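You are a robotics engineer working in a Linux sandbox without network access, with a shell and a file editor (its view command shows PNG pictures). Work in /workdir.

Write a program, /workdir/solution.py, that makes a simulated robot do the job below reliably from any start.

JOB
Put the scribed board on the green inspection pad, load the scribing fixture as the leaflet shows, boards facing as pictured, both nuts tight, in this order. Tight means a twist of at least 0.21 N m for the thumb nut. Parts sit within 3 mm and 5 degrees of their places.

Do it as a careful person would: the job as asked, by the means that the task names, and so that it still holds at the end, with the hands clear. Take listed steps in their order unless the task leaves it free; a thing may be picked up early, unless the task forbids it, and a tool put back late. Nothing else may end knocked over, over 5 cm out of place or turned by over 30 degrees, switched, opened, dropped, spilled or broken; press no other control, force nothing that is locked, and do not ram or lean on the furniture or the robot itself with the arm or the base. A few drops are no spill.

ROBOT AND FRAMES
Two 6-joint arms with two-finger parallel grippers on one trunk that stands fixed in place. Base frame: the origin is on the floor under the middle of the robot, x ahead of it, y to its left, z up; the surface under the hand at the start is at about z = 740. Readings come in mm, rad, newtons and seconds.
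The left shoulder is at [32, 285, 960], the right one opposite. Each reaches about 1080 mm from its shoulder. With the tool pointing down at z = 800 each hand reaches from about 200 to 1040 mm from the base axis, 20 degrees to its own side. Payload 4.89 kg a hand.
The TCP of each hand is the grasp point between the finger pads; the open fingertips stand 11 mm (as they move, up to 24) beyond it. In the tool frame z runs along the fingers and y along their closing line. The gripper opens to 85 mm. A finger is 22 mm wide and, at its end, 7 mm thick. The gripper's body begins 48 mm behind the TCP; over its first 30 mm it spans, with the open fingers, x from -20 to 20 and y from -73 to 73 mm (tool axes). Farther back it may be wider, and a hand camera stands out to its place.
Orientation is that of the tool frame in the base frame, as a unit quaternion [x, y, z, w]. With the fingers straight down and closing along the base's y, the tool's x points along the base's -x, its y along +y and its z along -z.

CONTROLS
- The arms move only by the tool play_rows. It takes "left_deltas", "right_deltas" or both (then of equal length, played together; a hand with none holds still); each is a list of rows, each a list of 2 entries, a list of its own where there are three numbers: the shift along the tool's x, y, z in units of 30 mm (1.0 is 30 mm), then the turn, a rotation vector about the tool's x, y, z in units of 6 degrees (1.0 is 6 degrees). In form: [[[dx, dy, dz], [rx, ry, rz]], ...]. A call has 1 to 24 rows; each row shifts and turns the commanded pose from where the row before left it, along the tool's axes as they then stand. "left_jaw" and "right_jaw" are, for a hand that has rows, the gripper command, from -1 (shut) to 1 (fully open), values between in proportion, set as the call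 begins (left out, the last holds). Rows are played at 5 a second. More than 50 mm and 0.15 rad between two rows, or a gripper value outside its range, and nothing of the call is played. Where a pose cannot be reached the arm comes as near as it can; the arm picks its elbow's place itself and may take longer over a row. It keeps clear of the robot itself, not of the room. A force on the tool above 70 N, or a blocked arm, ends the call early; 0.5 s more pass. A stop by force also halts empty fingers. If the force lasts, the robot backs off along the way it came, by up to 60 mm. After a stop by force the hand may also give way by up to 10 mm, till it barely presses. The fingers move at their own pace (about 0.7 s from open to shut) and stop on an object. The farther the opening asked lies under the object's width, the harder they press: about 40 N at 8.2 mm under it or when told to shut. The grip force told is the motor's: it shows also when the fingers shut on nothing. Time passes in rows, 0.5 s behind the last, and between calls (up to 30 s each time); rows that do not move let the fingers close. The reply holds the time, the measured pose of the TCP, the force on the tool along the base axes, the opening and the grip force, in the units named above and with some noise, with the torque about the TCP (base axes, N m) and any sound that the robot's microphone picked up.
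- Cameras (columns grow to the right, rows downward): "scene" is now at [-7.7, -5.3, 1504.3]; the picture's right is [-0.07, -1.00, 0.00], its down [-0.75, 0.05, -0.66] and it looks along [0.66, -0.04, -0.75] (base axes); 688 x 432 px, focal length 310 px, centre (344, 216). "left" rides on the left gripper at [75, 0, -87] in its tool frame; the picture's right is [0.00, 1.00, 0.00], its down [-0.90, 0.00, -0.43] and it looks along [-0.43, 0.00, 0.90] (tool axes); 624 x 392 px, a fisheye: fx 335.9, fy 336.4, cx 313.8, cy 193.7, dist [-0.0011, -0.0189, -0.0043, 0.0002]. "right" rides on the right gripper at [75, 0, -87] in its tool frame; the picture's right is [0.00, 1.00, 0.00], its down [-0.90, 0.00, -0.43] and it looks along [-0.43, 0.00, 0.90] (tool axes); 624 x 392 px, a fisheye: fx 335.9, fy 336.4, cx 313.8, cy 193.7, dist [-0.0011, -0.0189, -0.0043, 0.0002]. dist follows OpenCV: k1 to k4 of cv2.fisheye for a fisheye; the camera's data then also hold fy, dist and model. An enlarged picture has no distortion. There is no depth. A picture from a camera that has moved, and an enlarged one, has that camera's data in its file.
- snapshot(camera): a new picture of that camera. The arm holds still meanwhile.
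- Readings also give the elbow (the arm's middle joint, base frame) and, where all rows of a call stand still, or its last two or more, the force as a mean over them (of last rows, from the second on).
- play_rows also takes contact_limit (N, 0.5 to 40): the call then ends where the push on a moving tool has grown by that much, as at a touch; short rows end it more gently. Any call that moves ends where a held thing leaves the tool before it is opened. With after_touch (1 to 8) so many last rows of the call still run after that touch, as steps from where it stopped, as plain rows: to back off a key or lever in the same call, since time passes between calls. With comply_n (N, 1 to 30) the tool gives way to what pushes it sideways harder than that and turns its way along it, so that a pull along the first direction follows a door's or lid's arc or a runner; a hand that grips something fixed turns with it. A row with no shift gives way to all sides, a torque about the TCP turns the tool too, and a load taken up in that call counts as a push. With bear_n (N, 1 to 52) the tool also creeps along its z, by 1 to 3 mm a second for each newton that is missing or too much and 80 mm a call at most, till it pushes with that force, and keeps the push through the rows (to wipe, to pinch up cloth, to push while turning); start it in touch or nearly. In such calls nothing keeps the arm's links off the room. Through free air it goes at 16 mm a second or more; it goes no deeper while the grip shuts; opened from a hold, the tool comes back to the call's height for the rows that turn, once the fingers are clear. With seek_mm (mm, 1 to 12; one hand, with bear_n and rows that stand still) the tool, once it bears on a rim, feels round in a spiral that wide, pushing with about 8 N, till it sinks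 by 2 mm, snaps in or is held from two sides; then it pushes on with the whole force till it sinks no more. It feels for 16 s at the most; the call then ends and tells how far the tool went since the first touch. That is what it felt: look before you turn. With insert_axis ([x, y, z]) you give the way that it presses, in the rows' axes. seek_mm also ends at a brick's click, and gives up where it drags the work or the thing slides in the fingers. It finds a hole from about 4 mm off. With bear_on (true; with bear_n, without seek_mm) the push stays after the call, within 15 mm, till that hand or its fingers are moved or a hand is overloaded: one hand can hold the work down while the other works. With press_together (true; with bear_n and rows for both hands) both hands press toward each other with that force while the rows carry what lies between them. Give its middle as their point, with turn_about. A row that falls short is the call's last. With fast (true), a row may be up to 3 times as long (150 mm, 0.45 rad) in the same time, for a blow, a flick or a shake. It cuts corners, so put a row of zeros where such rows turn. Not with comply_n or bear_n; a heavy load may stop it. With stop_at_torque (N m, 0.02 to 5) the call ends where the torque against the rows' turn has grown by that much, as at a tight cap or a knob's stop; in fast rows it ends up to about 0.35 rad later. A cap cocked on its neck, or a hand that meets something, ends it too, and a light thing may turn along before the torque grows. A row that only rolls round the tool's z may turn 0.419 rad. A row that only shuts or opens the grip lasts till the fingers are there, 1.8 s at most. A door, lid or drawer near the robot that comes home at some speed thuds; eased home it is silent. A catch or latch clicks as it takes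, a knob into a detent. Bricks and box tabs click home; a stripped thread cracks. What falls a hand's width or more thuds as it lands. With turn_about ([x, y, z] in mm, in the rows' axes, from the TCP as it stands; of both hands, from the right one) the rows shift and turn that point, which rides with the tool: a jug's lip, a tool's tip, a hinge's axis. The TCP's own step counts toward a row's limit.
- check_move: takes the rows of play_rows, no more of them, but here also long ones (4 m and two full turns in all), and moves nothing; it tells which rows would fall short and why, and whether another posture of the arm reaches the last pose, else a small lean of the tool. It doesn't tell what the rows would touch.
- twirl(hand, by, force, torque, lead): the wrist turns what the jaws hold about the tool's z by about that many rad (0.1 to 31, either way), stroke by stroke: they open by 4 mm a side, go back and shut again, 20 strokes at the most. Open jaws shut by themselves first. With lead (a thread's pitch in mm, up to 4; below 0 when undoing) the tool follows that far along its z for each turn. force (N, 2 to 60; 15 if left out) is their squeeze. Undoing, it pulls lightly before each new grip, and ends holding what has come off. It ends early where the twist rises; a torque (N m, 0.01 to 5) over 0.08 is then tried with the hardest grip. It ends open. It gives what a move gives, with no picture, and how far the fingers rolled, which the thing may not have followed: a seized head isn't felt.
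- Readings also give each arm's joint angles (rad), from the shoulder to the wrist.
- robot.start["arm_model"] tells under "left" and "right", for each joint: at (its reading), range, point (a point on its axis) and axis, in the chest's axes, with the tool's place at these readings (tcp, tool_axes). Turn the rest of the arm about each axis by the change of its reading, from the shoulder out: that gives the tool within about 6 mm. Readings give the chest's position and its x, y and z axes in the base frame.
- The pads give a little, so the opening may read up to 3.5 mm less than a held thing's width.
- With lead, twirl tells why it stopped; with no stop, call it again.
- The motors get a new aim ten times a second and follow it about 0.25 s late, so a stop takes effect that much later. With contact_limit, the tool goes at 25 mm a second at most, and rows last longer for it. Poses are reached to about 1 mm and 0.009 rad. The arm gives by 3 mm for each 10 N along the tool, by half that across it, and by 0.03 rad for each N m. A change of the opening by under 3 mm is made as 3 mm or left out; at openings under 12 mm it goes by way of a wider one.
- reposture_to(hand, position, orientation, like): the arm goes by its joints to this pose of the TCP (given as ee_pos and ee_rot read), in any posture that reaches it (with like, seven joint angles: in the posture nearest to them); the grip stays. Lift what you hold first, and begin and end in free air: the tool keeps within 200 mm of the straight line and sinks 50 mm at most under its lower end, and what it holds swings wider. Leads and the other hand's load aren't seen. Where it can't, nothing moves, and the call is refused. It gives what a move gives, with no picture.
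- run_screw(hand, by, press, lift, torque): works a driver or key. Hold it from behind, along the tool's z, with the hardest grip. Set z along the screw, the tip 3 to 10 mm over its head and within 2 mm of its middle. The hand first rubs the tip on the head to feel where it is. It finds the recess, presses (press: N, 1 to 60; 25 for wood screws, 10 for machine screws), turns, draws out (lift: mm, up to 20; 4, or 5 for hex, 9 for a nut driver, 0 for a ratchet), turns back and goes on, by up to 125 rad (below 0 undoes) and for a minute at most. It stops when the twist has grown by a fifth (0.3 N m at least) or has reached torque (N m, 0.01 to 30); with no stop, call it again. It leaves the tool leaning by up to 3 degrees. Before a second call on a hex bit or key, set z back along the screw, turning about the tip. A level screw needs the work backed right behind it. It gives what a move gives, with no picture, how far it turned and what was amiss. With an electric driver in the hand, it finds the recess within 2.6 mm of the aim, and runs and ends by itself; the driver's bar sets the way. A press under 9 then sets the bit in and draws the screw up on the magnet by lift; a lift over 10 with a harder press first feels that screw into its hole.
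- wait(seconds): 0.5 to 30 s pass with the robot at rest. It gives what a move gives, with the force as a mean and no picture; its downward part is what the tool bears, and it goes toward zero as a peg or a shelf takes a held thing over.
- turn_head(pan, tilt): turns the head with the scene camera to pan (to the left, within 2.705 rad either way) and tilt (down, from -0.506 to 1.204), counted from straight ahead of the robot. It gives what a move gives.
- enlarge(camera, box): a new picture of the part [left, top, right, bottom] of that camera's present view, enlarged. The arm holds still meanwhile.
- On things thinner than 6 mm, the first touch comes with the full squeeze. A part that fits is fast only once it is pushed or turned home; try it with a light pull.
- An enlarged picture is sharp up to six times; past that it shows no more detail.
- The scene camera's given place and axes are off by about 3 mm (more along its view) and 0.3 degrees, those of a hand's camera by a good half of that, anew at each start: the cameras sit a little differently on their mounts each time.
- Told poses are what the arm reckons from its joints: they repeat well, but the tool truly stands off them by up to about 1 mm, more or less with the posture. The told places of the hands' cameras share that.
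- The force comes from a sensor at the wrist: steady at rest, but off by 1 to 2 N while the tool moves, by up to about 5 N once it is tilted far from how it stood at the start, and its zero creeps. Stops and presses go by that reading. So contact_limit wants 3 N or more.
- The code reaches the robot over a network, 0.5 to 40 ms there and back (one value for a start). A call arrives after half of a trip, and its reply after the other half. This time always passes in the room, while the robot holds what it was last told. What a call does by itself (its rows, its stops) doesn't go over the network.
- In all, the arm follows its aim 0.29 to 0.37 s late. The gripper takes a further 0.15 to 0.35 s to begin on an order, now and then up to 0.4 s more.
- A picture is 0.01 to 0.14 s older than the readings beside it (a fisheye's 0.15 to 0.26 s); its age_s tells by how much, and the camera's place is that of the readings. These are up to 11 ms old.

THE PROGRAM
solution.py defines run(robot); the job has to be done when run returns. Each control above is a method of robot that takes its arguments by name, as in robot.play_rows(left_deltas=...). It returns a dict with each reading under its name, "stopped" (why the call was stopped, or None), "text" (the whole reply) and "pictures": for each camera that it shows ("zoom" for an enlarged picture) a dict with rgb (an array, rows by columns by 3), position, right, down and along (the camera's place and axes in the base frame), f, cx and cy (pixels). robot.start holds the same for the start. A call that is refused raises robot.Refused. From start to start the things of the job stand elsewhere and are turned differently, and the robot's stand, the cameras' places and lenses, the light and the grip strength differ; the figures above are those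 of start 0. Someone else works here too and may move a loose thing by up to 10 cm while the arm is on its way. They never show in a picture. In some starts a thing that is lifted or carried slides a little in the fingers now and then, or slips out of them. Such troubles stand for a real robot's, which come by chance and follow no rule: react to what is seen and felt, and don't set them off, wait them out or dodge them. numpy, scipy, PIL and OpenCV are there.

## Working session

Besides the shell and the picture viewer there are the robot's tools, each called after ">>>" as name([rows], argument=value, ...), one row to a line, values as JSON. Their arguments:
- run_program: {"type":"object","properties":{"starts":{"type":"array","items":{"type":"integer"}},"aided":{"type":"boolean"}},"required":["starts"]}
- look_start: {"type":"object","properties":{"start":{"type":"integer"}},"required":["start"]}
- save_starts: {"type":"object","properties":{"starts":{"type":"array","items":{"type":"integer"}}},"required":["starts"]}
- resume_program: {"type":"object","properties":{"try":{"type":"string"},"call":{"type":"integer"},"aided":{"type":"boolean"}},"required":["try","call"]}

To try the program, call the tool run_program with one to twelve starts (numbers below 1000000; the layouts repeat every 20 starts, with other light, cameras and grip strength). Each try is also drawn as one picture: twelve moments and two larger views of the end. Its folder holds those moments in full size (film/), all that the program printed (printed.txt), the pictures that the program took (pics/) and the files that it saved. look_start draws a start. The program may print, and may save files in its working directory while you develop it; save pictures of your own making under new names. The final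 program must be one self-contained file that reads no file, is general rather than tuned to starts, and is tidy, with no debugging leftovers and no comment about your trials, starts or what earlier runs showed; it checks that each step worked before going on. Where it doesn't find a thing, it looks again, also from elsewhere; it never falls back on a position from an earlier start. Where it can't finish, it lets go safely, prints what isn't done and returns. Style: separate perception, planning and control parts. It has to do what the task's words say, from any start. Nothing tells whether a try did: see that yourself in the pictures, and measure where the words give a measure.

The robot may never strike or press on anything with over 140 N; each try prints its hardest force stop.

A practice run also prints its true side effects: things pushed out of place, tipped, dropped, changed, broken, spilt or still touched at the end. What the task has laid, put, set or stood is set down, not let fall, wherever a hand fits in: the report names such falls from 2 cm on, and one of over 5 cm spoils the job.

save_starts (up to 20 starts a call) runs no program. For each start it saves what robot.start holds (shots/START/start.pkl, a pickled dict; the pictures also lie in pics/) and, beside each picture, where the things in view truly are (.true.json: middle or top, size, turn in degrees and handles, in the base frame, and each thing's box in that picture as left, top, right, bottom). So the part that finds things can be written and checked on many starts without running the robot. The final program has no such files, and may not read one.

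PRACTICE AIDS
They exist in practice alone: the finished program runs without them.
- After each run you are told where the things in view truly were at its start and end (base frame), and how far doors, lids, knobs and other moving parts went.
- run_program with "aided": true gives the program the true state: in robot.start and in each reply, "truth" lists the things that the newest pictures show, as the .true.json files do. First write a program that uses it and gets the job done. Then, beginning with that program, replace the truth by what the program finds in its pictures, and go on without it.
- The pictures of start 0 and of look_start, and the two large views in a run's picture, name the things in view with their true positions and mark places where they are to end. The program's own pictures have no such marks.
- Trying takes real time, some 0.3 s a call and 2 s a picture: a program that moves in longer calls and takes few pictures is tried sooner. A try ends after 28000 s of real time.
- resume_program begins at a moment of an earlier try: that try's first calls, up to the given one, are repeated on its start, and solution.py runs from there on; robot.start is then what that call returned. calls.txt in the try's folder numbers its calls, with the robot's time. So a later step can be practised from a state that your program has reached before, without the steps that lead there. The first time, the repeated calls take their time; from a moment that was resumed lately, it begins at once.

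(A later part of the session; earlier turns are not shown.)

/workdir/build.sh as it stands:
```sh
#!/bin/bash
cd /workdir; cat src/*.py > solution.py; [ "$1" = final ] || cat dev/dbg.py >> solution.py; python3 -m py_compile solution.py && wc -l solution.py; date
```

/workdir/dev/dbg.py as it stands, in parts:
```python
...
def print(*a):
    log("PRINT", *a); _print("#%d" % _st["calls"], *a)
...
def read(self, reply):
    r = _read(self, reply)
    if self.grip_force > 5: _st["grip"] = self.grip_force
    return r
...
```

>>> run_program(starts=[10,11,12,13,14,15,16,17,18,19], aided=true)

```text
start 10: the program ran to its end; ended at 6 s after 8 calls; force stops 0; side effects: none; picture: runs/034_start10/film.png
truly, at the start (base frame, mm): scribed board middle [679.0, 30.0, 765.0], turned -90.0 degrees; green inspection pad top [565.0, 30.0, 742.0], turned 90.0 degrees; small copper board middle [722.0, 425.0, 759.0], turned -118.0 degrees; small copper board middle [690.0, 370.0, 759.0], turned 58.0 degrees; small copper board middle [658.0, 315.0, 759.0], turned -123.0 degrees; small copper board middle [660.0, 461.0, 759.0], turned 63.0 degrees; small copper board middle [628.0, 406.0, 759.0], turned -119.0 degrees; small copper board middle [595.0, 351.0, 759.0], turned 57.0 degrees; window mask middle [810.0, -341.0, 755.0], turned 51.0 degrees; locating pin middle [482.0, -154.0, 766.0], turned 93.0 degrees; locating pin middle [484.0, -198.0, 766.0], turned 93.0 degrees; thumb nut middle [554.0, -222.0, 747.0], turned 100.0 degrees; thumb nut middle [520.0, -154.0, 747.0], turned 130.0 degrees; feed plate middle [659.0, 388.0, 749.0], turned -120.0 degrees; pin holder middle [486.0, -225.0, 748.0], turned -87.0 degrees
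truly, at the end (base frame, mm): scribed board middle [679.0, 30.0, 765.0], turned -90.0 degrees; green inspection pad top [565.0, 30.0, 742.0], turned 90.0 degrees; small copper board middle [722.0, 425.0, 759.0], turned -118.0 degrees; small copper board middle [690.0, 370.0, 759.0], turned 58.0 degrees; small copper board middle [658.0, 315.0, 759.0], turned -123.0 degrees; small copper board middle [660.0, 461.0, 759.0], turned 63.0 degrees; small copper board middle [628.0, 406.0, 759.0], turned -119.0 degrees; small copper board middle [595.0, 351.0, 759.0], turned 57.0 degrees; window mask middle [810.0, -341.0, 755.0], turned 51.0 degrees; locating pin middle [482.0, -154.0, 766.0], turned 93.0 degrees; locating pin middle [484.0, -198.0, 766.0], turned 93.0 degrees; thumb nut middle [554.0, -222.0, 747.0], turned 100.0 degrees; thumb nut middle [520.0, -154.0, 747.0], turned 130.0 degrees; pin holder middle [486.0, -225.0, 748.0], turned -87.0 degrees; feed plate middle [659.0, 388.0, 749.0], turned -120.0 degrees

start 11: the program ran to its end; ended at 6 s after 8 calls; force stops 0; side effects: none; picture: runs/034_start11/film.png
truly, at the start (base frame, mm): scribed board middle [729.0, -20.0, 765.0], turned -90.0 degrees; green inspection pad top [615.0, -20.0, 742.0], turned 90.0 degrees; small copper board middle [778.0, 362.0, 759.0], turned -77.0 degrees; small copper board middle [790.0, 300.0, 759.0], turned 99.0 degrees; small copper board middle [803.0, 237.0, 759.0], turned -82.0 degrees; small copper board middle [707.0, 349.0, 759.0], turned 104.0 degrees; small copper board middle [720.0, 286.0, 759.0], turned -78.0 degrees; small copper board middle [732.0, 223.0, 759.0], turned 98.0 degrees; window mask middle [846.0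, -408.0, 755.0], turned -76.0 degrees; locating pin middle [645.0, -198.0, 766.0], turned 90.0 degrees; locating pin middle [645.0, -243.0, 766.0], turned 90.0 degrees; thumb nut middle [588.0, -183.0, 747.0], turned -4.0 degrees; thumb nut middle [637.0, -395.0, 747.0], turned -110.0 degrees; pin holder middle [645.0, -270.0, 748.0], turned -90.0 degrees; feed plate middle [755.0, 293.0, 749.0], turned -79.0 degrees
truly, at the end (base frame, mm): scribed board middle [729.0, -20.0, 765.0], turned -90.0 degrees; green inspection pad top [615.0, -20.0, 742.0], turned 90.0 degrees; small copper board middle [778.0, 362.0, 759.0], turned -77.0 degrees; small copper board middle [790.0, 300.0, 759.0], turned 99.0 degrees; small copper board middle [803.0, 237.0, 759.0], turned -82.0 degrees; small copper board middle [707.0, 349.0, 759.0], turned 104.0 degrees; small copper board middle [720.0, 286.0, 759.0], turned -78.0 degrees; small copper board middle [732.0, 223.0, 759.0], turned 98.0 degrees; window mask middle [846.0, -408.0, 755.0], turned -76.0 degrees; locating pin middle [645.0, -198.0, 766.0], turned 90.0 degrees; locating pin middle [645.0, -243.0, 766.0], turned 90.0 degrees; thumb nut middle [588.0, -183.0, 747.0], turned -4.0 degrees; thumb nut middle [637.0, -395.0, 747.0], turned -110.0 degrees; pin holder middle [645.0, -270.0, 748.0], turned -90.0 degrees

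start 12: the program ran to its end; ended at 6 s after 8 calls; force stops 0; side effects: none; picture: runs/034_start12/film.png
truly, at the start (base frame, mm): scribed board middle [679.0, -20.0, 765.0], turned -90.0 degrees; green inspection pad top [565.0, -20.0, 742.0], turned 90.0 degrees; small copper board middle [658.0, 363.0, 759.0], turned -75.0 degrees; small copper board middle [672.0, 300.0, 759.0], turned 101.0 degrees; small copper board middle [686.0, 238.0, 759.0], turned -80.0 degrees; small copper board middle [588.0, 347.0, 759.0], turned 106.0 degrees; small copper board middle [602.0, 284.0, 759.0], turned -76.0 degrees; small copper board middle [616.0, 222.0, 759.0], turned 100.0 degrees; window mask middle [743.0, -407.0, 755.0], turned -98.0 degrees; locating pin middle [613.0, -246.0, 766.0], turned 89.0 degrees; locating pin middle [612.0, -291.0, 766.0], turned 89.0 degrees; thumb nut middle [786.0, -208.0, 747.0], turned -135.0 degrees; thumb nut middle [516.0, -186.0, 747.0], turned -144.0 degrees; pin holder middle [611.0, -318.0, 748.0], turned -91.0 degrees; feed plate middle [637.0, 292.0, 749.0], turned -77.0 degrees
truly, at the end (base frame, mm): scribed board middle [679.0, -20.0, 765.0], turned -90.0 degrees; green inspection pad top [565.0, -20.0, 742.0], turned 90.0 degrees; small copper board middle [658.0, 363.0, 759.0], turned -75.0 degrees; small copper board middle [672.0, 300.0, 759.0], turned 101.0 degrees; small copper board middle [686.0, 238.0, 759.0], turned -80.0 degrees; small copper board middle [588.0, 347.0, 759.0], turned 106.0 degrees; small copper board middle [602.0, 284.0, 759.0], turned -76.0 degrees; small copper board middle [616.0, 222.0, 759.0], turned 100.0 degrees; window mask middle [743.0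, -407.0, 755.0], turned -98.0 degrees; locating pin middle [613.0, -246.0, 766.0], turned 89.0 degrees; locating pin middle [612.0, -291.0, 766.0], turned 89.0 degrees; thumb nut middle [786.0, -208.0, 747.0], turned -135.0 degrees; thumb nut middle [516.0, -186.0, 747.0], turned -144.0 degrees; pin holder middle [611.0, -318.0, 748.0], turned -91.0 degrees; feed plate middle [637.0, 292.0, 749.0], turned -77.0 degrees

start 13: the program ran to its end; ended at 6 s after 8 calls; force stops 0; side effects: none; picture: runs/034_start13/film.png
truly, at the start (base frame, mm): scribed board middle [679.0, 30.0, 765.0], turned -90.0 degrees; green inspection pad top [565.0, 30.0, 742.0], turned 90.0 degrees; small copper board middle [689.0, 389.0, 759.0], turned -69.0 degrees; small copper board middle [710.0, 328.0, 759.0], turned 107.0 degrees; small copper board middle [730.0, 267.0, 759.0], turned -74.0 degrees; small copper board middle [621.0, 366.0, 759.0], turned 112.0 degrees; small copper board middle [641.0, 305.0, 759.0], turned -70.0 degrees; small copper board middle [662.0, 245.0, 759.0], turned 106.0 degrees; window mask middle [816.0, -341.0, 755.0], turned -174.0 degrees; locating pin middle [528.0, -167.0, 766.0], turned 72.0 degrees; locating pin middle [514.0, -210.0, 766.0], turned 72.0 degrees; thumb nut middle [669.0, -132.0, 747.0], turned 172.0 degrees; thumb nut middle [438.0, -255.0, 747.0], turned -148.0 degrees; pin holder middle [506.0, -236.0, 748.0], turned -108.0 degrees; feed plate middle [676.0, 317.0, 749.0], turned -71.0 degrees; leaflet middle [935.0, 61.0, 873.0], turned -92.0 degrees
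truly, at the end (base frame, mm): scribed board middle [679.0, 30.0, 765.0], turned -90.0 degrees; green inspection pad top [565.0, 30.0, 742.0], turned 90.0 degrees; small copper board middle [689.0, 389.0, 759.0], turned -69.0 degrees; small copper board middle [710.0, 328.0, 759.0], turned 107.0 degrees; small copper board middle [730.0, 267.0, 759.0], turned -74.0 degrees; small copper board middle [621.0, 366.0, 759.0], turned 112.0 degrees; small copper board middle [641.0, 305.0, 759.0], turned -70.0 degrees; small copper board middle [662.0, 245.0, 759.0], turned 106.0 degrees; window mask middle [816.0, -341.0, 755.0], turned -174.0 degrees; locating pin middle [528.0, -167.0, 766.0], turned 72.0 degrees; locating pin middle [514.0, -210.0, 766.0], turned 72.0 degrees; thumb nut middle [669.0, -132.0, 747.0], turned 172.0 degrees; thumb nut middle [438.0, -255.0, 747.0], turned -148.0 degrees; pin holder middle [506.0, -236.0, 748.0], turned -108.0 degrees; feed plate middle [676.0, 317.0, 749.0], turned -71.0 degrees

start 14: the program ran to its end; ended at 5 s after 8 calls; force stops 0; side effects: none; picture: runs/034_start14/film.png
truly, at the start (base frame, mm): scribed board middle [629.0, -20.0, 765.0], turned -90.0 degrees; green inspection pad top [515.0, -20.0, 742.0], turned 90.0 degrees; small copper board middle [682.0, 390.0, 759.0], turned -76.0 degrees; small copper board middle [695.0, 327.0, 759.0], turned 100.0 degrees; small copper board middle [708.0, 265.0, 759.0], turned -81.0 degrees; small copper board middle [612.0, 375.0, 759.0], turned 105.0 degrees; small copper board middle [625.0, 313.0, 759.0], turned -77.0 degrees; small copper board middle [638.0, 250.0, 759.0], turned 99.0 degrees; window mask middle [755.0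, -405.0, 755.0], turned 135.0 degrees; locating pin middle [462.0, -133.0, 766.0], turned 86.0 degrees; locating pin middle [459.0, -178.0, 766.0], turned 86.0 degrees; thumb nut middle [456.0, -351.0, 747.0], turned 75.0 degrees; thumb nut middle [692.0, -157.0, 761.0], turned 44.0 degrees; pin holder middle [457.0, -205.0, 748.0], turned -94.0 degrees; feed plate middle [660.0, 320.0, 749.0], turned -78.0 degrees
truly, at the end (base frame, mm): scribed board middle [629.0, -20.0, 765.0], turned -90.0 degrees; green inspection pad top [515.0, -20.0, 742.0], turned 90.0 degrees; small copper board middle [682.0, 390.0, 759.0], turned -76.0 degrees; small copper board middle [695.0, 327.0, 759.0], turned 100.0 degrees; small copper board middle [708.0, 265.0, 759.0], turned -81.0 degrees; small copper board middle [612.0, 375.0, 759.0], turned 105.0 degrees; small copper board middle [625.0, 313.0, 759.0], turned -77.0 degrees; small copper board middle [638.0, 250.0, 759.0], turned 99.0 degrees; window mask middle [755.0, -405.0, 755.0], turned 135.0 degrees; locating pin middle [462.0, -133.0, 766.0], turned 86.0 degrees; locating pin middle [459.0, -178.0, 766.0], turned 86.0 degrees; thumb nut middle [456.0, -351.0, 747.0], turned 75.0 degrees; thumb nut middle [692.0, -157.0, 761.0], turned 44.0 degrees; pin holder middle [457.0, -205.0, 748.0], turned -94.0 degrees; feed plate middle [660.0, 320.0, 749.0], turned -78.0 degrees

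start 15: the program ran to its end; ended at 6 s after 8 calls; force stops 0; side effects: none; picture: runs/034_start15/film.png
truly, at the start (base frame, mm): scribed board middle [629.0, -20.0, 765.0], turned -90.0 degrees; green inspection pad top [515.0, -20.0, 742.0], turned 90.0 degrees; small copper board middle [639.0, 375.0, 759.0], turned -85.0 degrees; small copper board middle [642.0, 311.0, 759.0], turned 91.0 degrees; small copper board middle [645.0, 248.0, 759.0], turned -90.0 degrees; small copper board middle [567.0, 372.0, 759.0], turned 96.0 degrees; small copper board middle [570.0, 308.0, 759.0], turned -86.0 degrees; small copper board middle [573.0, 244.0, 759.0], turned 90.0 degrees; window mask middle [761.0, -376.0, 755.0], turned -98.0 degrees; locating pin middle [562.0, -221.0, 766.0], turned 84.0 degrees; locating pin middle [558.0, -266.0, 766.0], turned 84.0 degrees; thumb nut middle [490.0, -242.0, 747.0], turned -59.0 degrees; thumb nut middle [585.0, -372.0, 747.0], turned -86.0 degrees; pin holder middle [555.0, -293.0, 748.0], turned -96.0 degrees; feed plate middle [606.0, 310.0, 749.0], turned -87.0 degrees
truly, at the end (base frame, mm): scribed board middle [629.0, -20.0, 765.0], turned -90.0 degrees; green inspection pad top [515.0, -20.0, 742.0], turned 90.0 degrees; small copper board middle [639.0, 375.0, 759.0], turned -85.0 degrees; small copper board middle [642.0, 311.0, 759.0], turned 91.0 degrees; small copper board middle [645.0, 248.0, 759.0], turned -90.0 degrees; small copper board middle [567.0, 372.0, 759.0], turned 96.0 degrees; small copper board middle [570.0, 308.0, 759.0], turned -86.0 degrees; small copper board middle [573.0, 244.0, 759.0], turned 90.0 degrees; window mask middle [761.0, -376.0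, 755.0], turned -98.0 degrees; locating pin middle [562.0, -221.0, 766.0], turned 84.0 degrees; locating pin middle [558.0, -266.0, 766.0], turned 84.0 degrees; thumb nut middle [490.0, -242.0, 747.0], turned -59.0 degrees; thumb nut middle [585.0, -372.0, 747.0], turned -86.0 degrees; pin holder middle [555.0, -293.0, 748.0], turned -96.0 degrees; feed plate middle [606.0, 310.0, 749.0], turned -87.0 degrees

start 16: the program ran to its end; ended at 6 s after 8 calls; force stops 0; side effects: none; picture: runs/034_start16/film.png
truly, at the start (base frame, mm): scribed board middle [679.0, 30.0, 765.0], turned -90.0 degrees; green inspection pad top [565.0, 30.0, 742.0], turned 90.0 degrees; small copper board middle [672.0, 382.0, 759.0], turned -88.0 degrees; small copper board middle [672.0, 318.0, 759.0], turned 88.0 degrees; small copper board middle [672.0, 254.0, 759.0], turned -93.0 degrees; small copper board middle [600.0, 381.0, 759.0], turned 93.0 degrees; small copper board middle [600.0, 317.0, 759.0], turned -89.0 degrees; small copper board middle [600.0, 253.0, 759.0], turned 87.0 degrees; window mask middle [791.0, -375.0, 755.0], turned 20.0 degrees; locating pin middle [476.0, -115.0, 766.0], turned 81.0 degrees; locating pin middle [469.0, -159.0, 766.0], turned 81.0 degrees; thumb nut middle [580.0, -340.0, 747.0], turned -106.0 degrees; thumb nut middle [624.0, -82.0, 752.0], turned -52.0 degrees; pin holder middle [465.0, -186.0, 748.0], turned -99.0 degrees; feed plate middle [636.0, 317.0, 749.0], turned -90.0 degrees
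truly, at the end (base frame, mm): scribed board middle [679.0, 30.0, 765.0], turned -90.0 degrees; green inspection pad top [565.0, 30.0, 742.0], turned 90.0 degrees; small copper board middle [672.0, 382.0, 759.0], turned -88.0 degrees; small copper board middle [672.0, 318.0, 759.0], turned 88.0 degrees; small copper board middle [672.0, 254.0, 759.0], turned -93.0 degrees; small copper board middle [600.0, 381.0, 759.0], turned 93.0 degrees; small copper board middle [600.0, 317.0, 759.0], turned -89.0 degrees; small copper board middle [600.0, 253.0, 759.0], turned 87.0 degrees; window mask middle [791.0, -375.0, 755.0], turned 20.0 degrees; locating pin middle [476.0, -115.0, 766.0], turned 81.0 degrees; locating pin middle [469.0, -159.0, 766.0], turned 81.0 degrees; thumb nut middle [580.0, -340.0, 747.0], turned -106.0 degrees; thumb nut middle [624.0, -82.0, 752.0], turned -52.0 degrees; feed plate middle [636.0, 317.0, 749.0], turned -90.0 degrees; pin holder middle [465.0, -186.0, 748.0], turned -99.0 degrees

start 17: the program ran to its end; ended at 6 s after 8 calls; force stops 0; side effects: none; picture: runs/034_start17/film.png
truly, at the start (base frame, mm): scribed board middle [679.0, 30.0, 765.0], turned -90.0 degrees; green inspection pad top [565.0, 30.0, 742.0], turned 90.0 degrees; small copper board middle [757.0, 416.0, 759.0], turned -106.0 degrees; small copper board middle [738.0, 355.0, 759.0], turned 70.0 degrees; small copper board middle [718.0, 294.0, 759.0], turned -111.0 degrees; small copper board middle [689.0, 438.0, 759.0], turned 75.0 degrees; small copper board middle [669.0, 377.0, 759.0], turned -107.0 degrees; small copper board middle [649.0, 316.0, 759.0], turned 69.0 degrees; window mask middle [847.0, -331.0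, 755.0], turned 138.0 degrees; locating pin middle [620.0, -172.0, 766.0], turned 102.0 degrees; locating pin middle [630.0, -216.0, 766.0], turned 102.0 degrees; thumb nut middle [538.0, -170.0, 747.0], turned 89.0 degrees; thumb nut middle [604.0, -56.0, 747.0], turned -163.0 degrees; pin holder middle [635.0, -242.0, 748.0], turned -78.0 degrees; feed plate middle [703.0, 366.0, 749.0], turned -108.0 degrees; leaflet middle [936.0, 84.0, 873.0], turned -90.0 degrees
truly, at the end (base frame, mm): scribed board middle [679.0, 30.0, 765.0], turned -90.0 degrees; green inspection pad top [565.0, 30.0, 742.0], turned 90.0 degrees; small copper board middle [757.0, 416.0, 759.0], turned -106.0 degrees; small copper board middle [738.0, 355.0, 759.0], turned 70.0 degrees; small copper board middle [718.0, 294.0, 759.0], turned -111.0 degrees; small copper board middle [689.0, 438.0, 759.0], turned 75.0 degrees; small copper board middle [669.0, 377.0, 759.0], turned -107.0 degrees; small copper board middle [649.0, 316.0, 759.0], turned 69.0 degrees; window mask middle [847.0, -331.0, 755.0], turned 138.0 degrees; locating pin middle [620.0, -172.0, 766.0], turned 102.0 degrees; locating pin middle [630.0, -216.0, 766.0], turned 102.0 degrees; thumb nut middle [538.0, -170.0, 747.0], turned 89.0 degrees; thumb nut middle [604.0, -56.0, 747.0], turned -163.0 degrees; feed plate middle [703.0, 366.0, 749.0], turned -108.0 degrees; pin holder middle [635.0, -242.0, 748.0], turned -78.0 degrees

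start 18: the program ran to its end; ended at 6 s after 8 calls; force stops 0; side effects: none; picture: runs/034_start18/film.png
truly, at the start (base frame, mm): scribed board middle [679.0, -20.0, 765.0], turned -90.0 degrees; green inspection pad top [565.0, -20.0, 742.0], turned 90.0 degrees; small copper board middle [768.0, 374.0, 759.0], turned -110.0 degrees; small copper board middle [744.0, 314.0, 759.0], turned 66.0 degrees; small copper board middle [720.0, 255.0, 759.0], turned -115.0 degrees; small copper board middle [701.0, 401.0, 759.0], turned 71.0 degrees; small copper board middle [677.0, 341.0, 759.0], turned -111.0 degrees; small copper board middle [654.0, 282.0, 759.0], turned 65.0 degrees; window mask middle [811.0, -389.0, 755.0], turned 170.0 degrees; locating pin middle [556.0, -197.0, 766.0], turned 63.0 degrees; locating pin middle [535.0, -237.0, 766.0], turned 63.0 degrees; thumb nut middle [766.0, -183.0, 747.0], turned -80.0 degrees; thumb nut middle [758.0, -238.0, 747.0], turned -1.0 degrees; pin holder middle [523.0, -261.0, 748.0], turned -117.0 degrees; feed plate middle [711.0, 328.0, 749.0], turned -112.0 degrees
truly, at the end (base frame, mm): scribed board middle [679.0, -20.0, 765.0], turned -90.0 degrees; green inspection pad top [565.0, -20.0, 742.0], turned 90.0 degrees; small copper board middle [768.0, 374.0, 759.0], turned -110.0 degrees; small copper board middle [744.0, 314.0, 759.0], turned 66.0 degrees; small copper board middle [720.0, 255.0, 759.0], turned -115.0 degrees; small copper board middle [701.0, 401.0, 759.0], turned 71.0 degrees; small copper board middle [677.0, 341.0, 759.0], turned -111.0 degrees; small copper board middle [654.0, 282.0, 759.0], turned 65.0 degrees; window mask middle [811.0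, -389.0, 755.0], turned 170.0 degrees; locating pin middle [556.0, -197.0, 766.0], turned 63.0 degrees; locating pin middle [535.0, -237.0, 766.0], turned 63.0 degrees; thumb nut middle [766.0, -183.0, 747.0], turned -80.0 degrees; thumb nut middle [758.0, -238.0, 747.0], turned -1.0 degrees; pin holder middle [523.0, -261.0, 748.0], turned -117.0 degrees

start 19: the program ran to its end; ended at 6 s after 8 calls; force stops 0; side effects: none; picture: runs/034_start19/film.png
truly, at the start (base frame, mm): scribed board middle [629.0, -20.0, 765.0], turned -90.0 degrees; green inspection pad top [515.0, -20.0, 742.0], turned 90.0 degrees; small copper board middle [709.0, 343.0, 759.0], turned -86.0 degrees; small copper board middle [711.0, 279.0, 759.0], turned 90.0 degrees; small copper board middle [714.0, 215.0, 759.0], turned -91.0 degrees; small copper board middle [637.0, 341.0, 759.0], turned 95.0 degrees; small copper board middle [639.0, 277.0, 759.0], turned -87.0 degrees; small copper board middle [642.0, 213.0, 759.0], turned 89.0 degrees; window mask middle [792.0, -396.0, 755.0], turned -141.0 degrees; locating pin middle [540.0, -148.0, 766.0], turned 84.0 degrees; locating pin middle [536.0, -193.0, 766.0], turned 84.0 degrees; thumb nut middle [452.0, -342.0, 747.0], turned 134.0 degrees; thumb nut middle [635.0, -193.0, 747.0], turned -46.0 degrees; feed plate middle [675.0, 278.0, 749.0], turned -88.0 degrees; pin holder middle [533.0, -220.0, 748.0], turned -96.0 degrees; leaflet middle [881.0, 5.0, 873.0], turned -87.0 degrees
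truly, at the end (base frame, mm): scribed board middle [629.0, -20.0, 765.0], turned -90.0 degrees; green inspection pad top [515.0, -20.0, 742.0], turned 90.0 degrees; small copper board middle [709.0, 343.0, 759.0], turned -86.0 degrees; small copper board middle [711.0, 279.0, 759.0], turned 90.0 degrees; small copper board middle [714.0, 215.0, 759.0], turned -91.0 degrees; small copper board middle [637.0, 341.0, 759.0], turned 95.0 degrees; small copper board middle [639.0, 277.0, 759.0], turned -87.0 degrees; small copper board middle [642.0, 213.0, 759.0], turned 89.0 degrees; window mask middle [792.0, -396.0, 755.0], turned -141.0 degrees; locating pin middle [540.0, -148.0, 766.0], turned 84.0 degrees; locating pin middle [536.0, -193.0, 766.0], turned 84.0 degrees; thumb nut middle [452.0, -342.0, 747.0], turned 134.0 degrees; thumb nut middle [635.0, -193.0, 747.0], turned -46.0 degrees; pin holder middle [533.0, -220.0, 748.0], turned -96.0 degrees; feed plate middle [675.0, 278.0, 749.0], turned -88.0 degrees
```

```bash
cd /workdir && ./build.sh && python3 - <<'EOF'
import cv2,glob,numpy as np
ims=[]
for s in range(20):
    f=glob.glob('runs/03[34]_start%d/leaflet.png'%s)[0]
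    im=cv2.imread(f); 
    if s==0: print(im.shape)
    im=cv2.resize(im,(500,320),interpolation=cv2.INTER_AREA); cv2.putText(im,str(s),(4,20),0,0.7,(0,0,255),2); ims.append(im)
for k in (0,1):
    sel=ims[k*10:k*10+10]+[np.zeros_like(ims[0])]*2
    cv2.imwrite('out/leaf%d.png'%k,np.vstack([np.hstack(sel[i:i+3]) for i in range(0,12,3)]))
EOF
```

```text
2154 solution.py
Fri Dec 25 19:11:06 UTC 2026
(432, 688, 3)
```

View /workdir/out/leaf0.png

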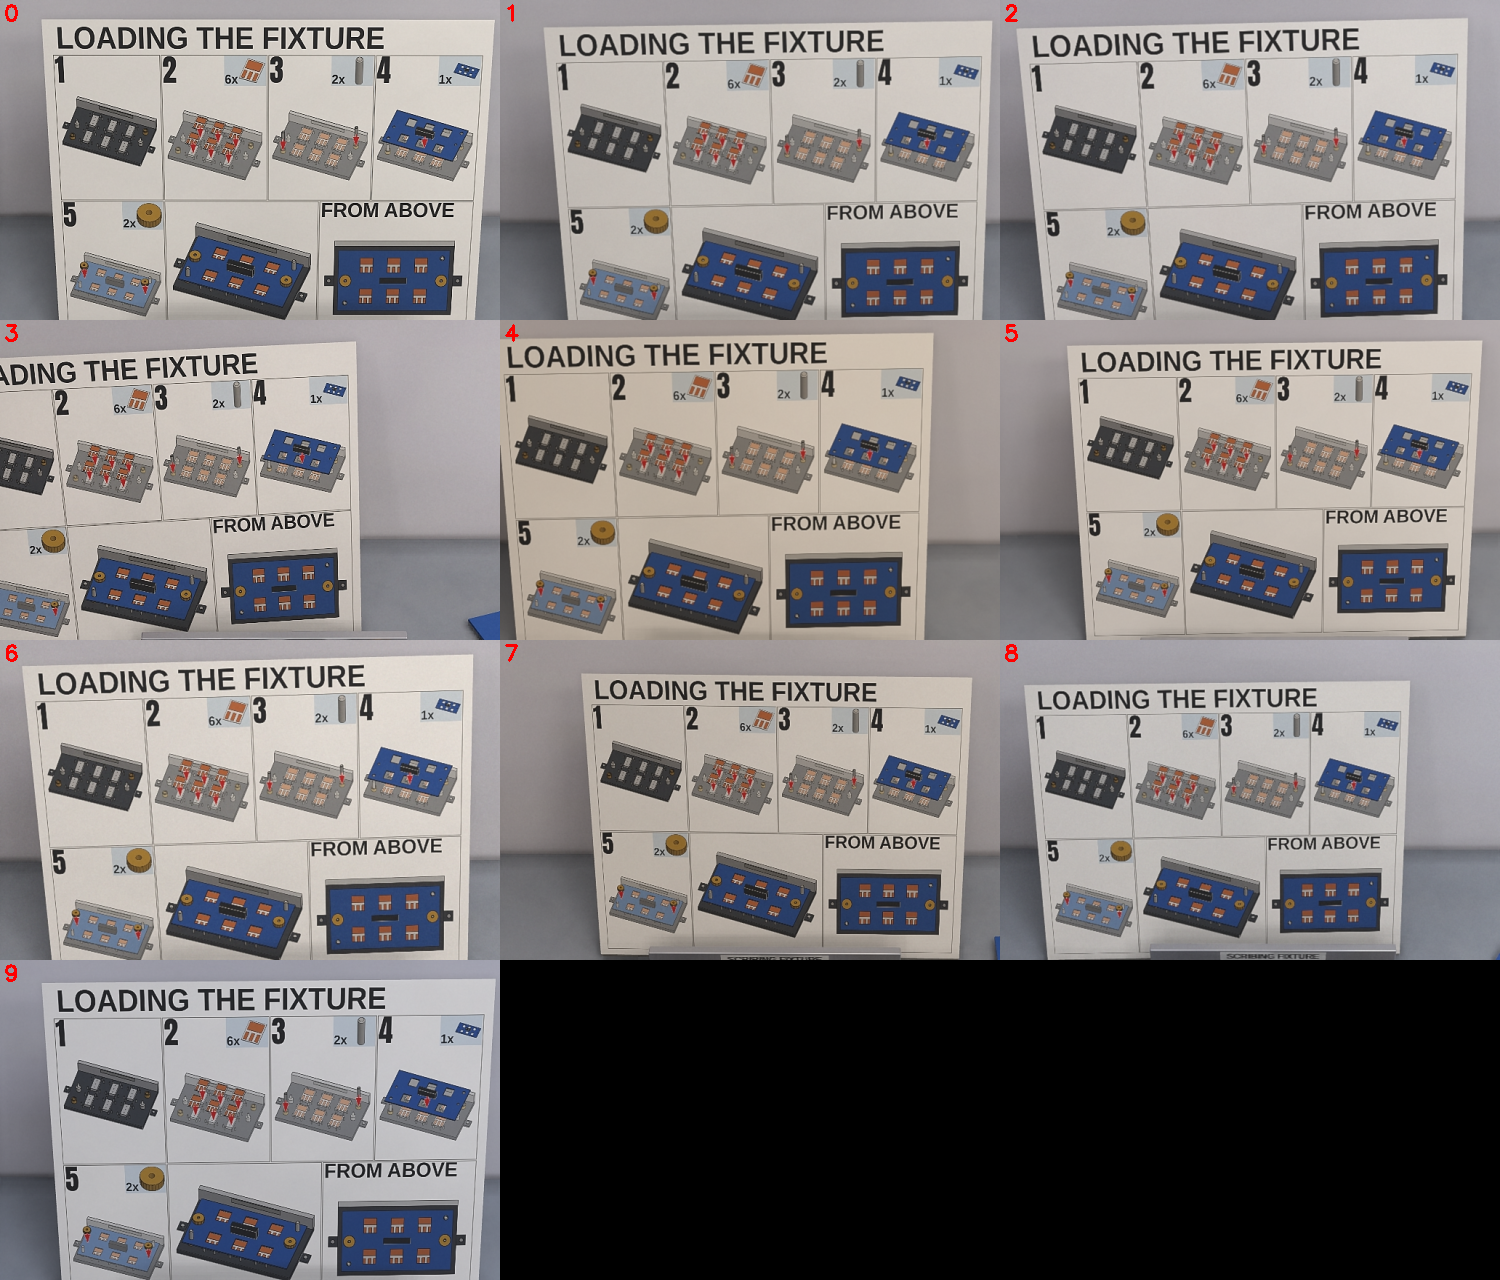

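View /workdir/out/leaf1.png

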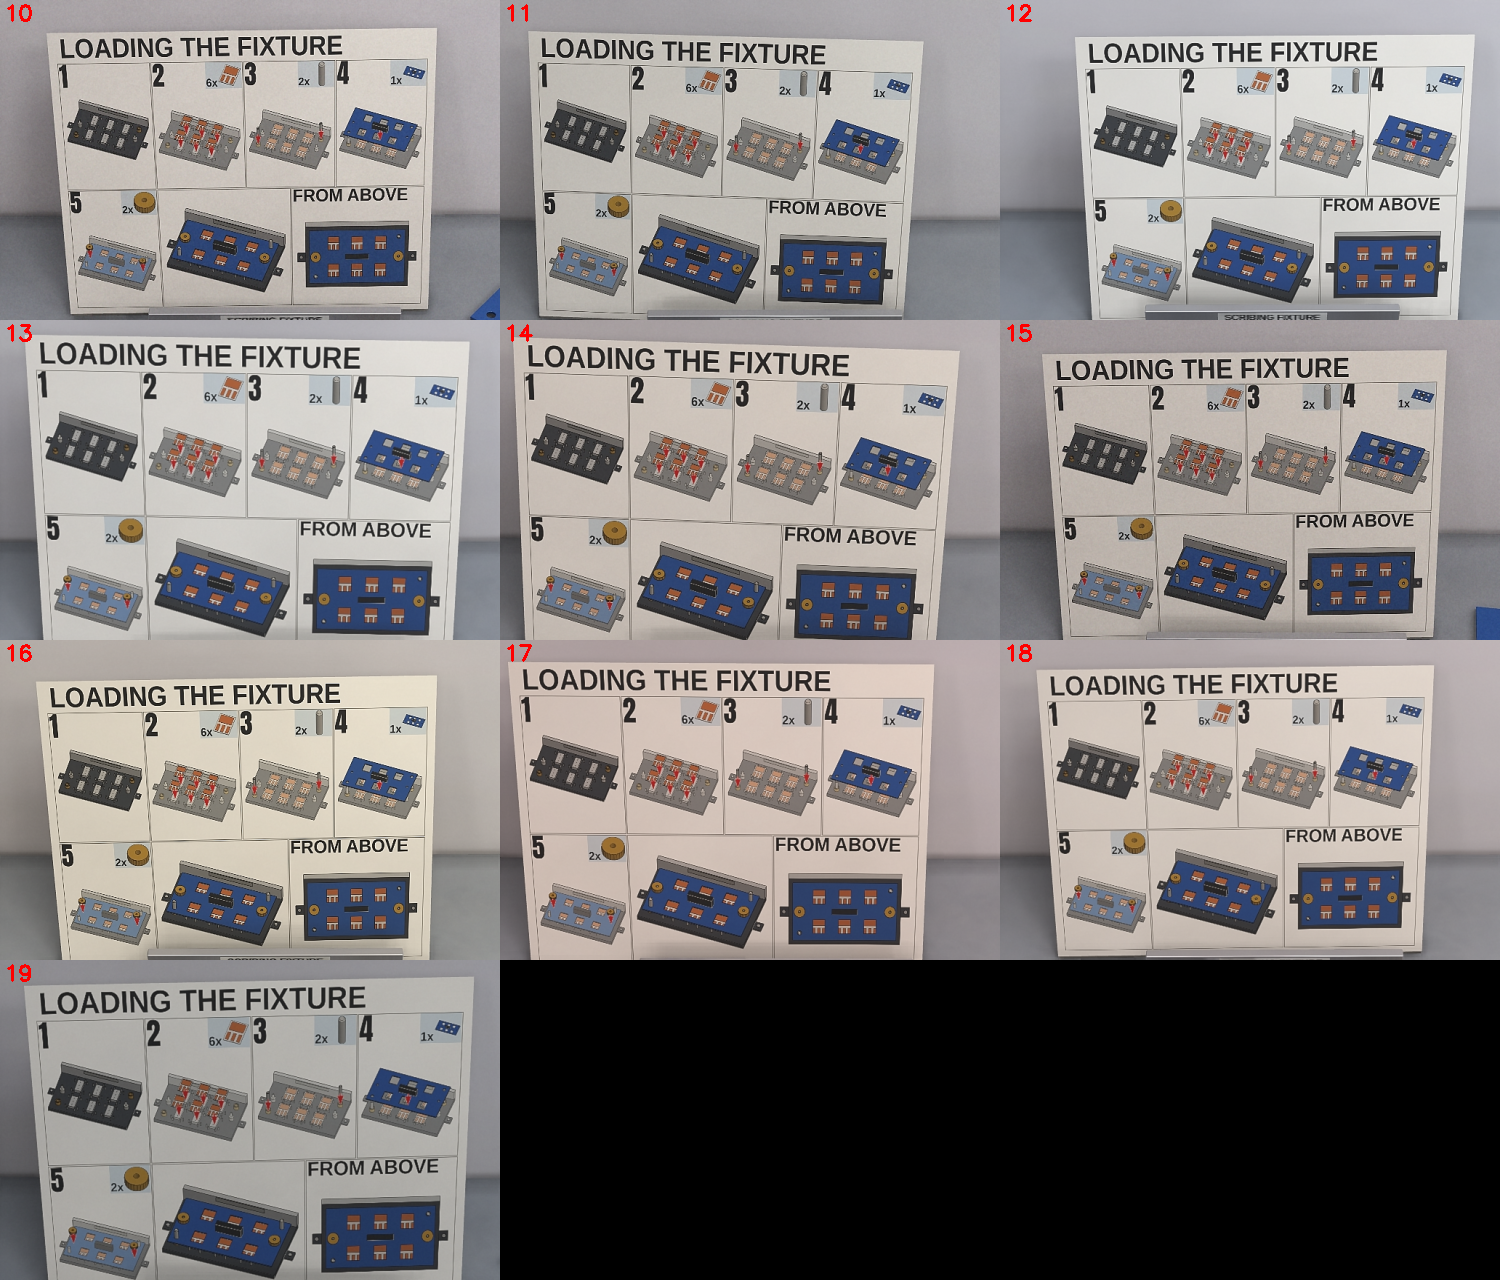

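```bash
cd /workdir && cat src/*.py > /tmp/final.py && python3 - <<'EOF'
import ast,re,collections
s=open('/tmp/final.py').read(); t=ast.parse(s)
words=collections.Counter(re.findall(r'[A-Za-z_][A-Za-z_0-9]*',s))
names=set()
for n in ast.walk(t):
    if isinstance(n,(ast.FunctionDef,ast.ClassDef)): names.add(n.name)
    if isinstance(n,ast.Name) and isinstance(n.ctx,ast.Store): names.add(n.id)
    if isinstance(n,ast.Attribute) and isinstance(n.ctx,ast.Store): names.add(n.attr)
print('once:',[n for n in names if words[n]<2])
for f in ast.walk(t):
    if isinstance(f,ast.FunctionDef):
        used={n.id for n in ast.walk(f) if isinstance(n,ast.Name) and isinstance(n.ctx,ast.Load)}
        st={n.id for n in ast.walk(f) if isinstance(n,ast.Name) and isinstance(n.ctx,ast.Store)}|{a.arg for a in f.args.args}
        un=[x for x in st-used if x not in('_','self')]
        if un: print(f.name,un)
for i,l in enumerate(s.split('\n'),1):
    if len(l)>120: print(i,len(l),l.strip()[:100])
print([l for l in s.split('\n') if re.search(r'open\(|pickle|truth|debug|TODO|imwrite',l)])
print([l.strip() for l in s.split('\n') if 'print(' in l])
EOF
cat hooks/drops.py; ls runs/032_start37/state*; grep -n checkpoint runs/032_start37/log.txt | tail -3
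```

```text
once: []
holder_outline ['eye']
pad_outline ['eye']
1166 121 yield Hold(turned @ pose(depth * way - corner), pinch.width, pinch.merit + merit, bool(lean) and dep
1257 122 frame = max(rocked, key=lambda pin: relief.gap(part_points(PIN, pin, 2.0), -1) - 2 * abs(pin[2, 2] -
[]
['print(f"Trying again: {trouble}")', 'print(f"Stopped: {reason}. Not done: {\'; \'.join(name for name, _ in job.steps)}.")', 'print(f"The hands are not parked: {reason}")']
def _HOOK(job):
    rng = np.random.default_rng(int(abs(job.left.hand.pose[0, 3] * 1000)) + SEED)
    done = set()
    lower = Worker.lower
    def dropping(self, goal, slack):
        kind = self.hand.load.kind
        key = kind.name, tuple(np.round(goal[:2, 3], -1))
        if key not in done:
            done.add(key)
            if rng.random() < ODDS[kind.name.split()[-1] if kind is not SCRIBED else "scribed"]:
                h = self.hand
                _drop(self, raised(plan_placing(h.load, goal, h.arm, self.fixture), LEAD_IN[kind.name] + 8), rng.uniform(0.1, 1.0))
                raise Trouble("forced drop of " + kind.name)
        return lower(self, goal, slack)
    Worker.lower = dropping
runs/032_start37/state048.pkl
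runs/032_start37/state058.pkl
runs/032_start37/state067.pkl
runs/032_start37/state095.pkl
runs/032_start37/state103.pkl
runs/032_start37/state131.pkl
runs/032_start37/state162.pkl
runs/032_start37/state188.pkl
runs/032_start37/state216.pkl
runs/032_start37/state249.pkl
runs/032_start37/state287.pkl
runs/032_start37/state314.pkl
runs/032_start37/state357.pkl
runs/032_start37/state392.pkl
runs/032_start37/state452.pkl
runs/032_start37/state534.pkl
144:#392 537s checkpoint
179:#452 802s checkpoint
217:#534 1084s checkpoint
```

```bash
cd /workdir && cat build.sh && wc -l src/*.py && awk 'length>120 {print FILENAME": "FNR": "length}' src/*.py
```

```text
#!/bin/bash
cd /workdir; cat src/*.py > solution.py; [ "$1" = final ] || cat dev/dbg.py >> solution.py; python3 -m py_compile solution.py && wc -l solution.py; date
  149 src/10_geometry.py
  705 src/20_perception.py
  435 src/30_planning.py
  150 src/40_control.py
  525 src/50_task.py
 1964 total
src/30_planning.py: 312: 121
src/30_planning.py: 403: 122
```

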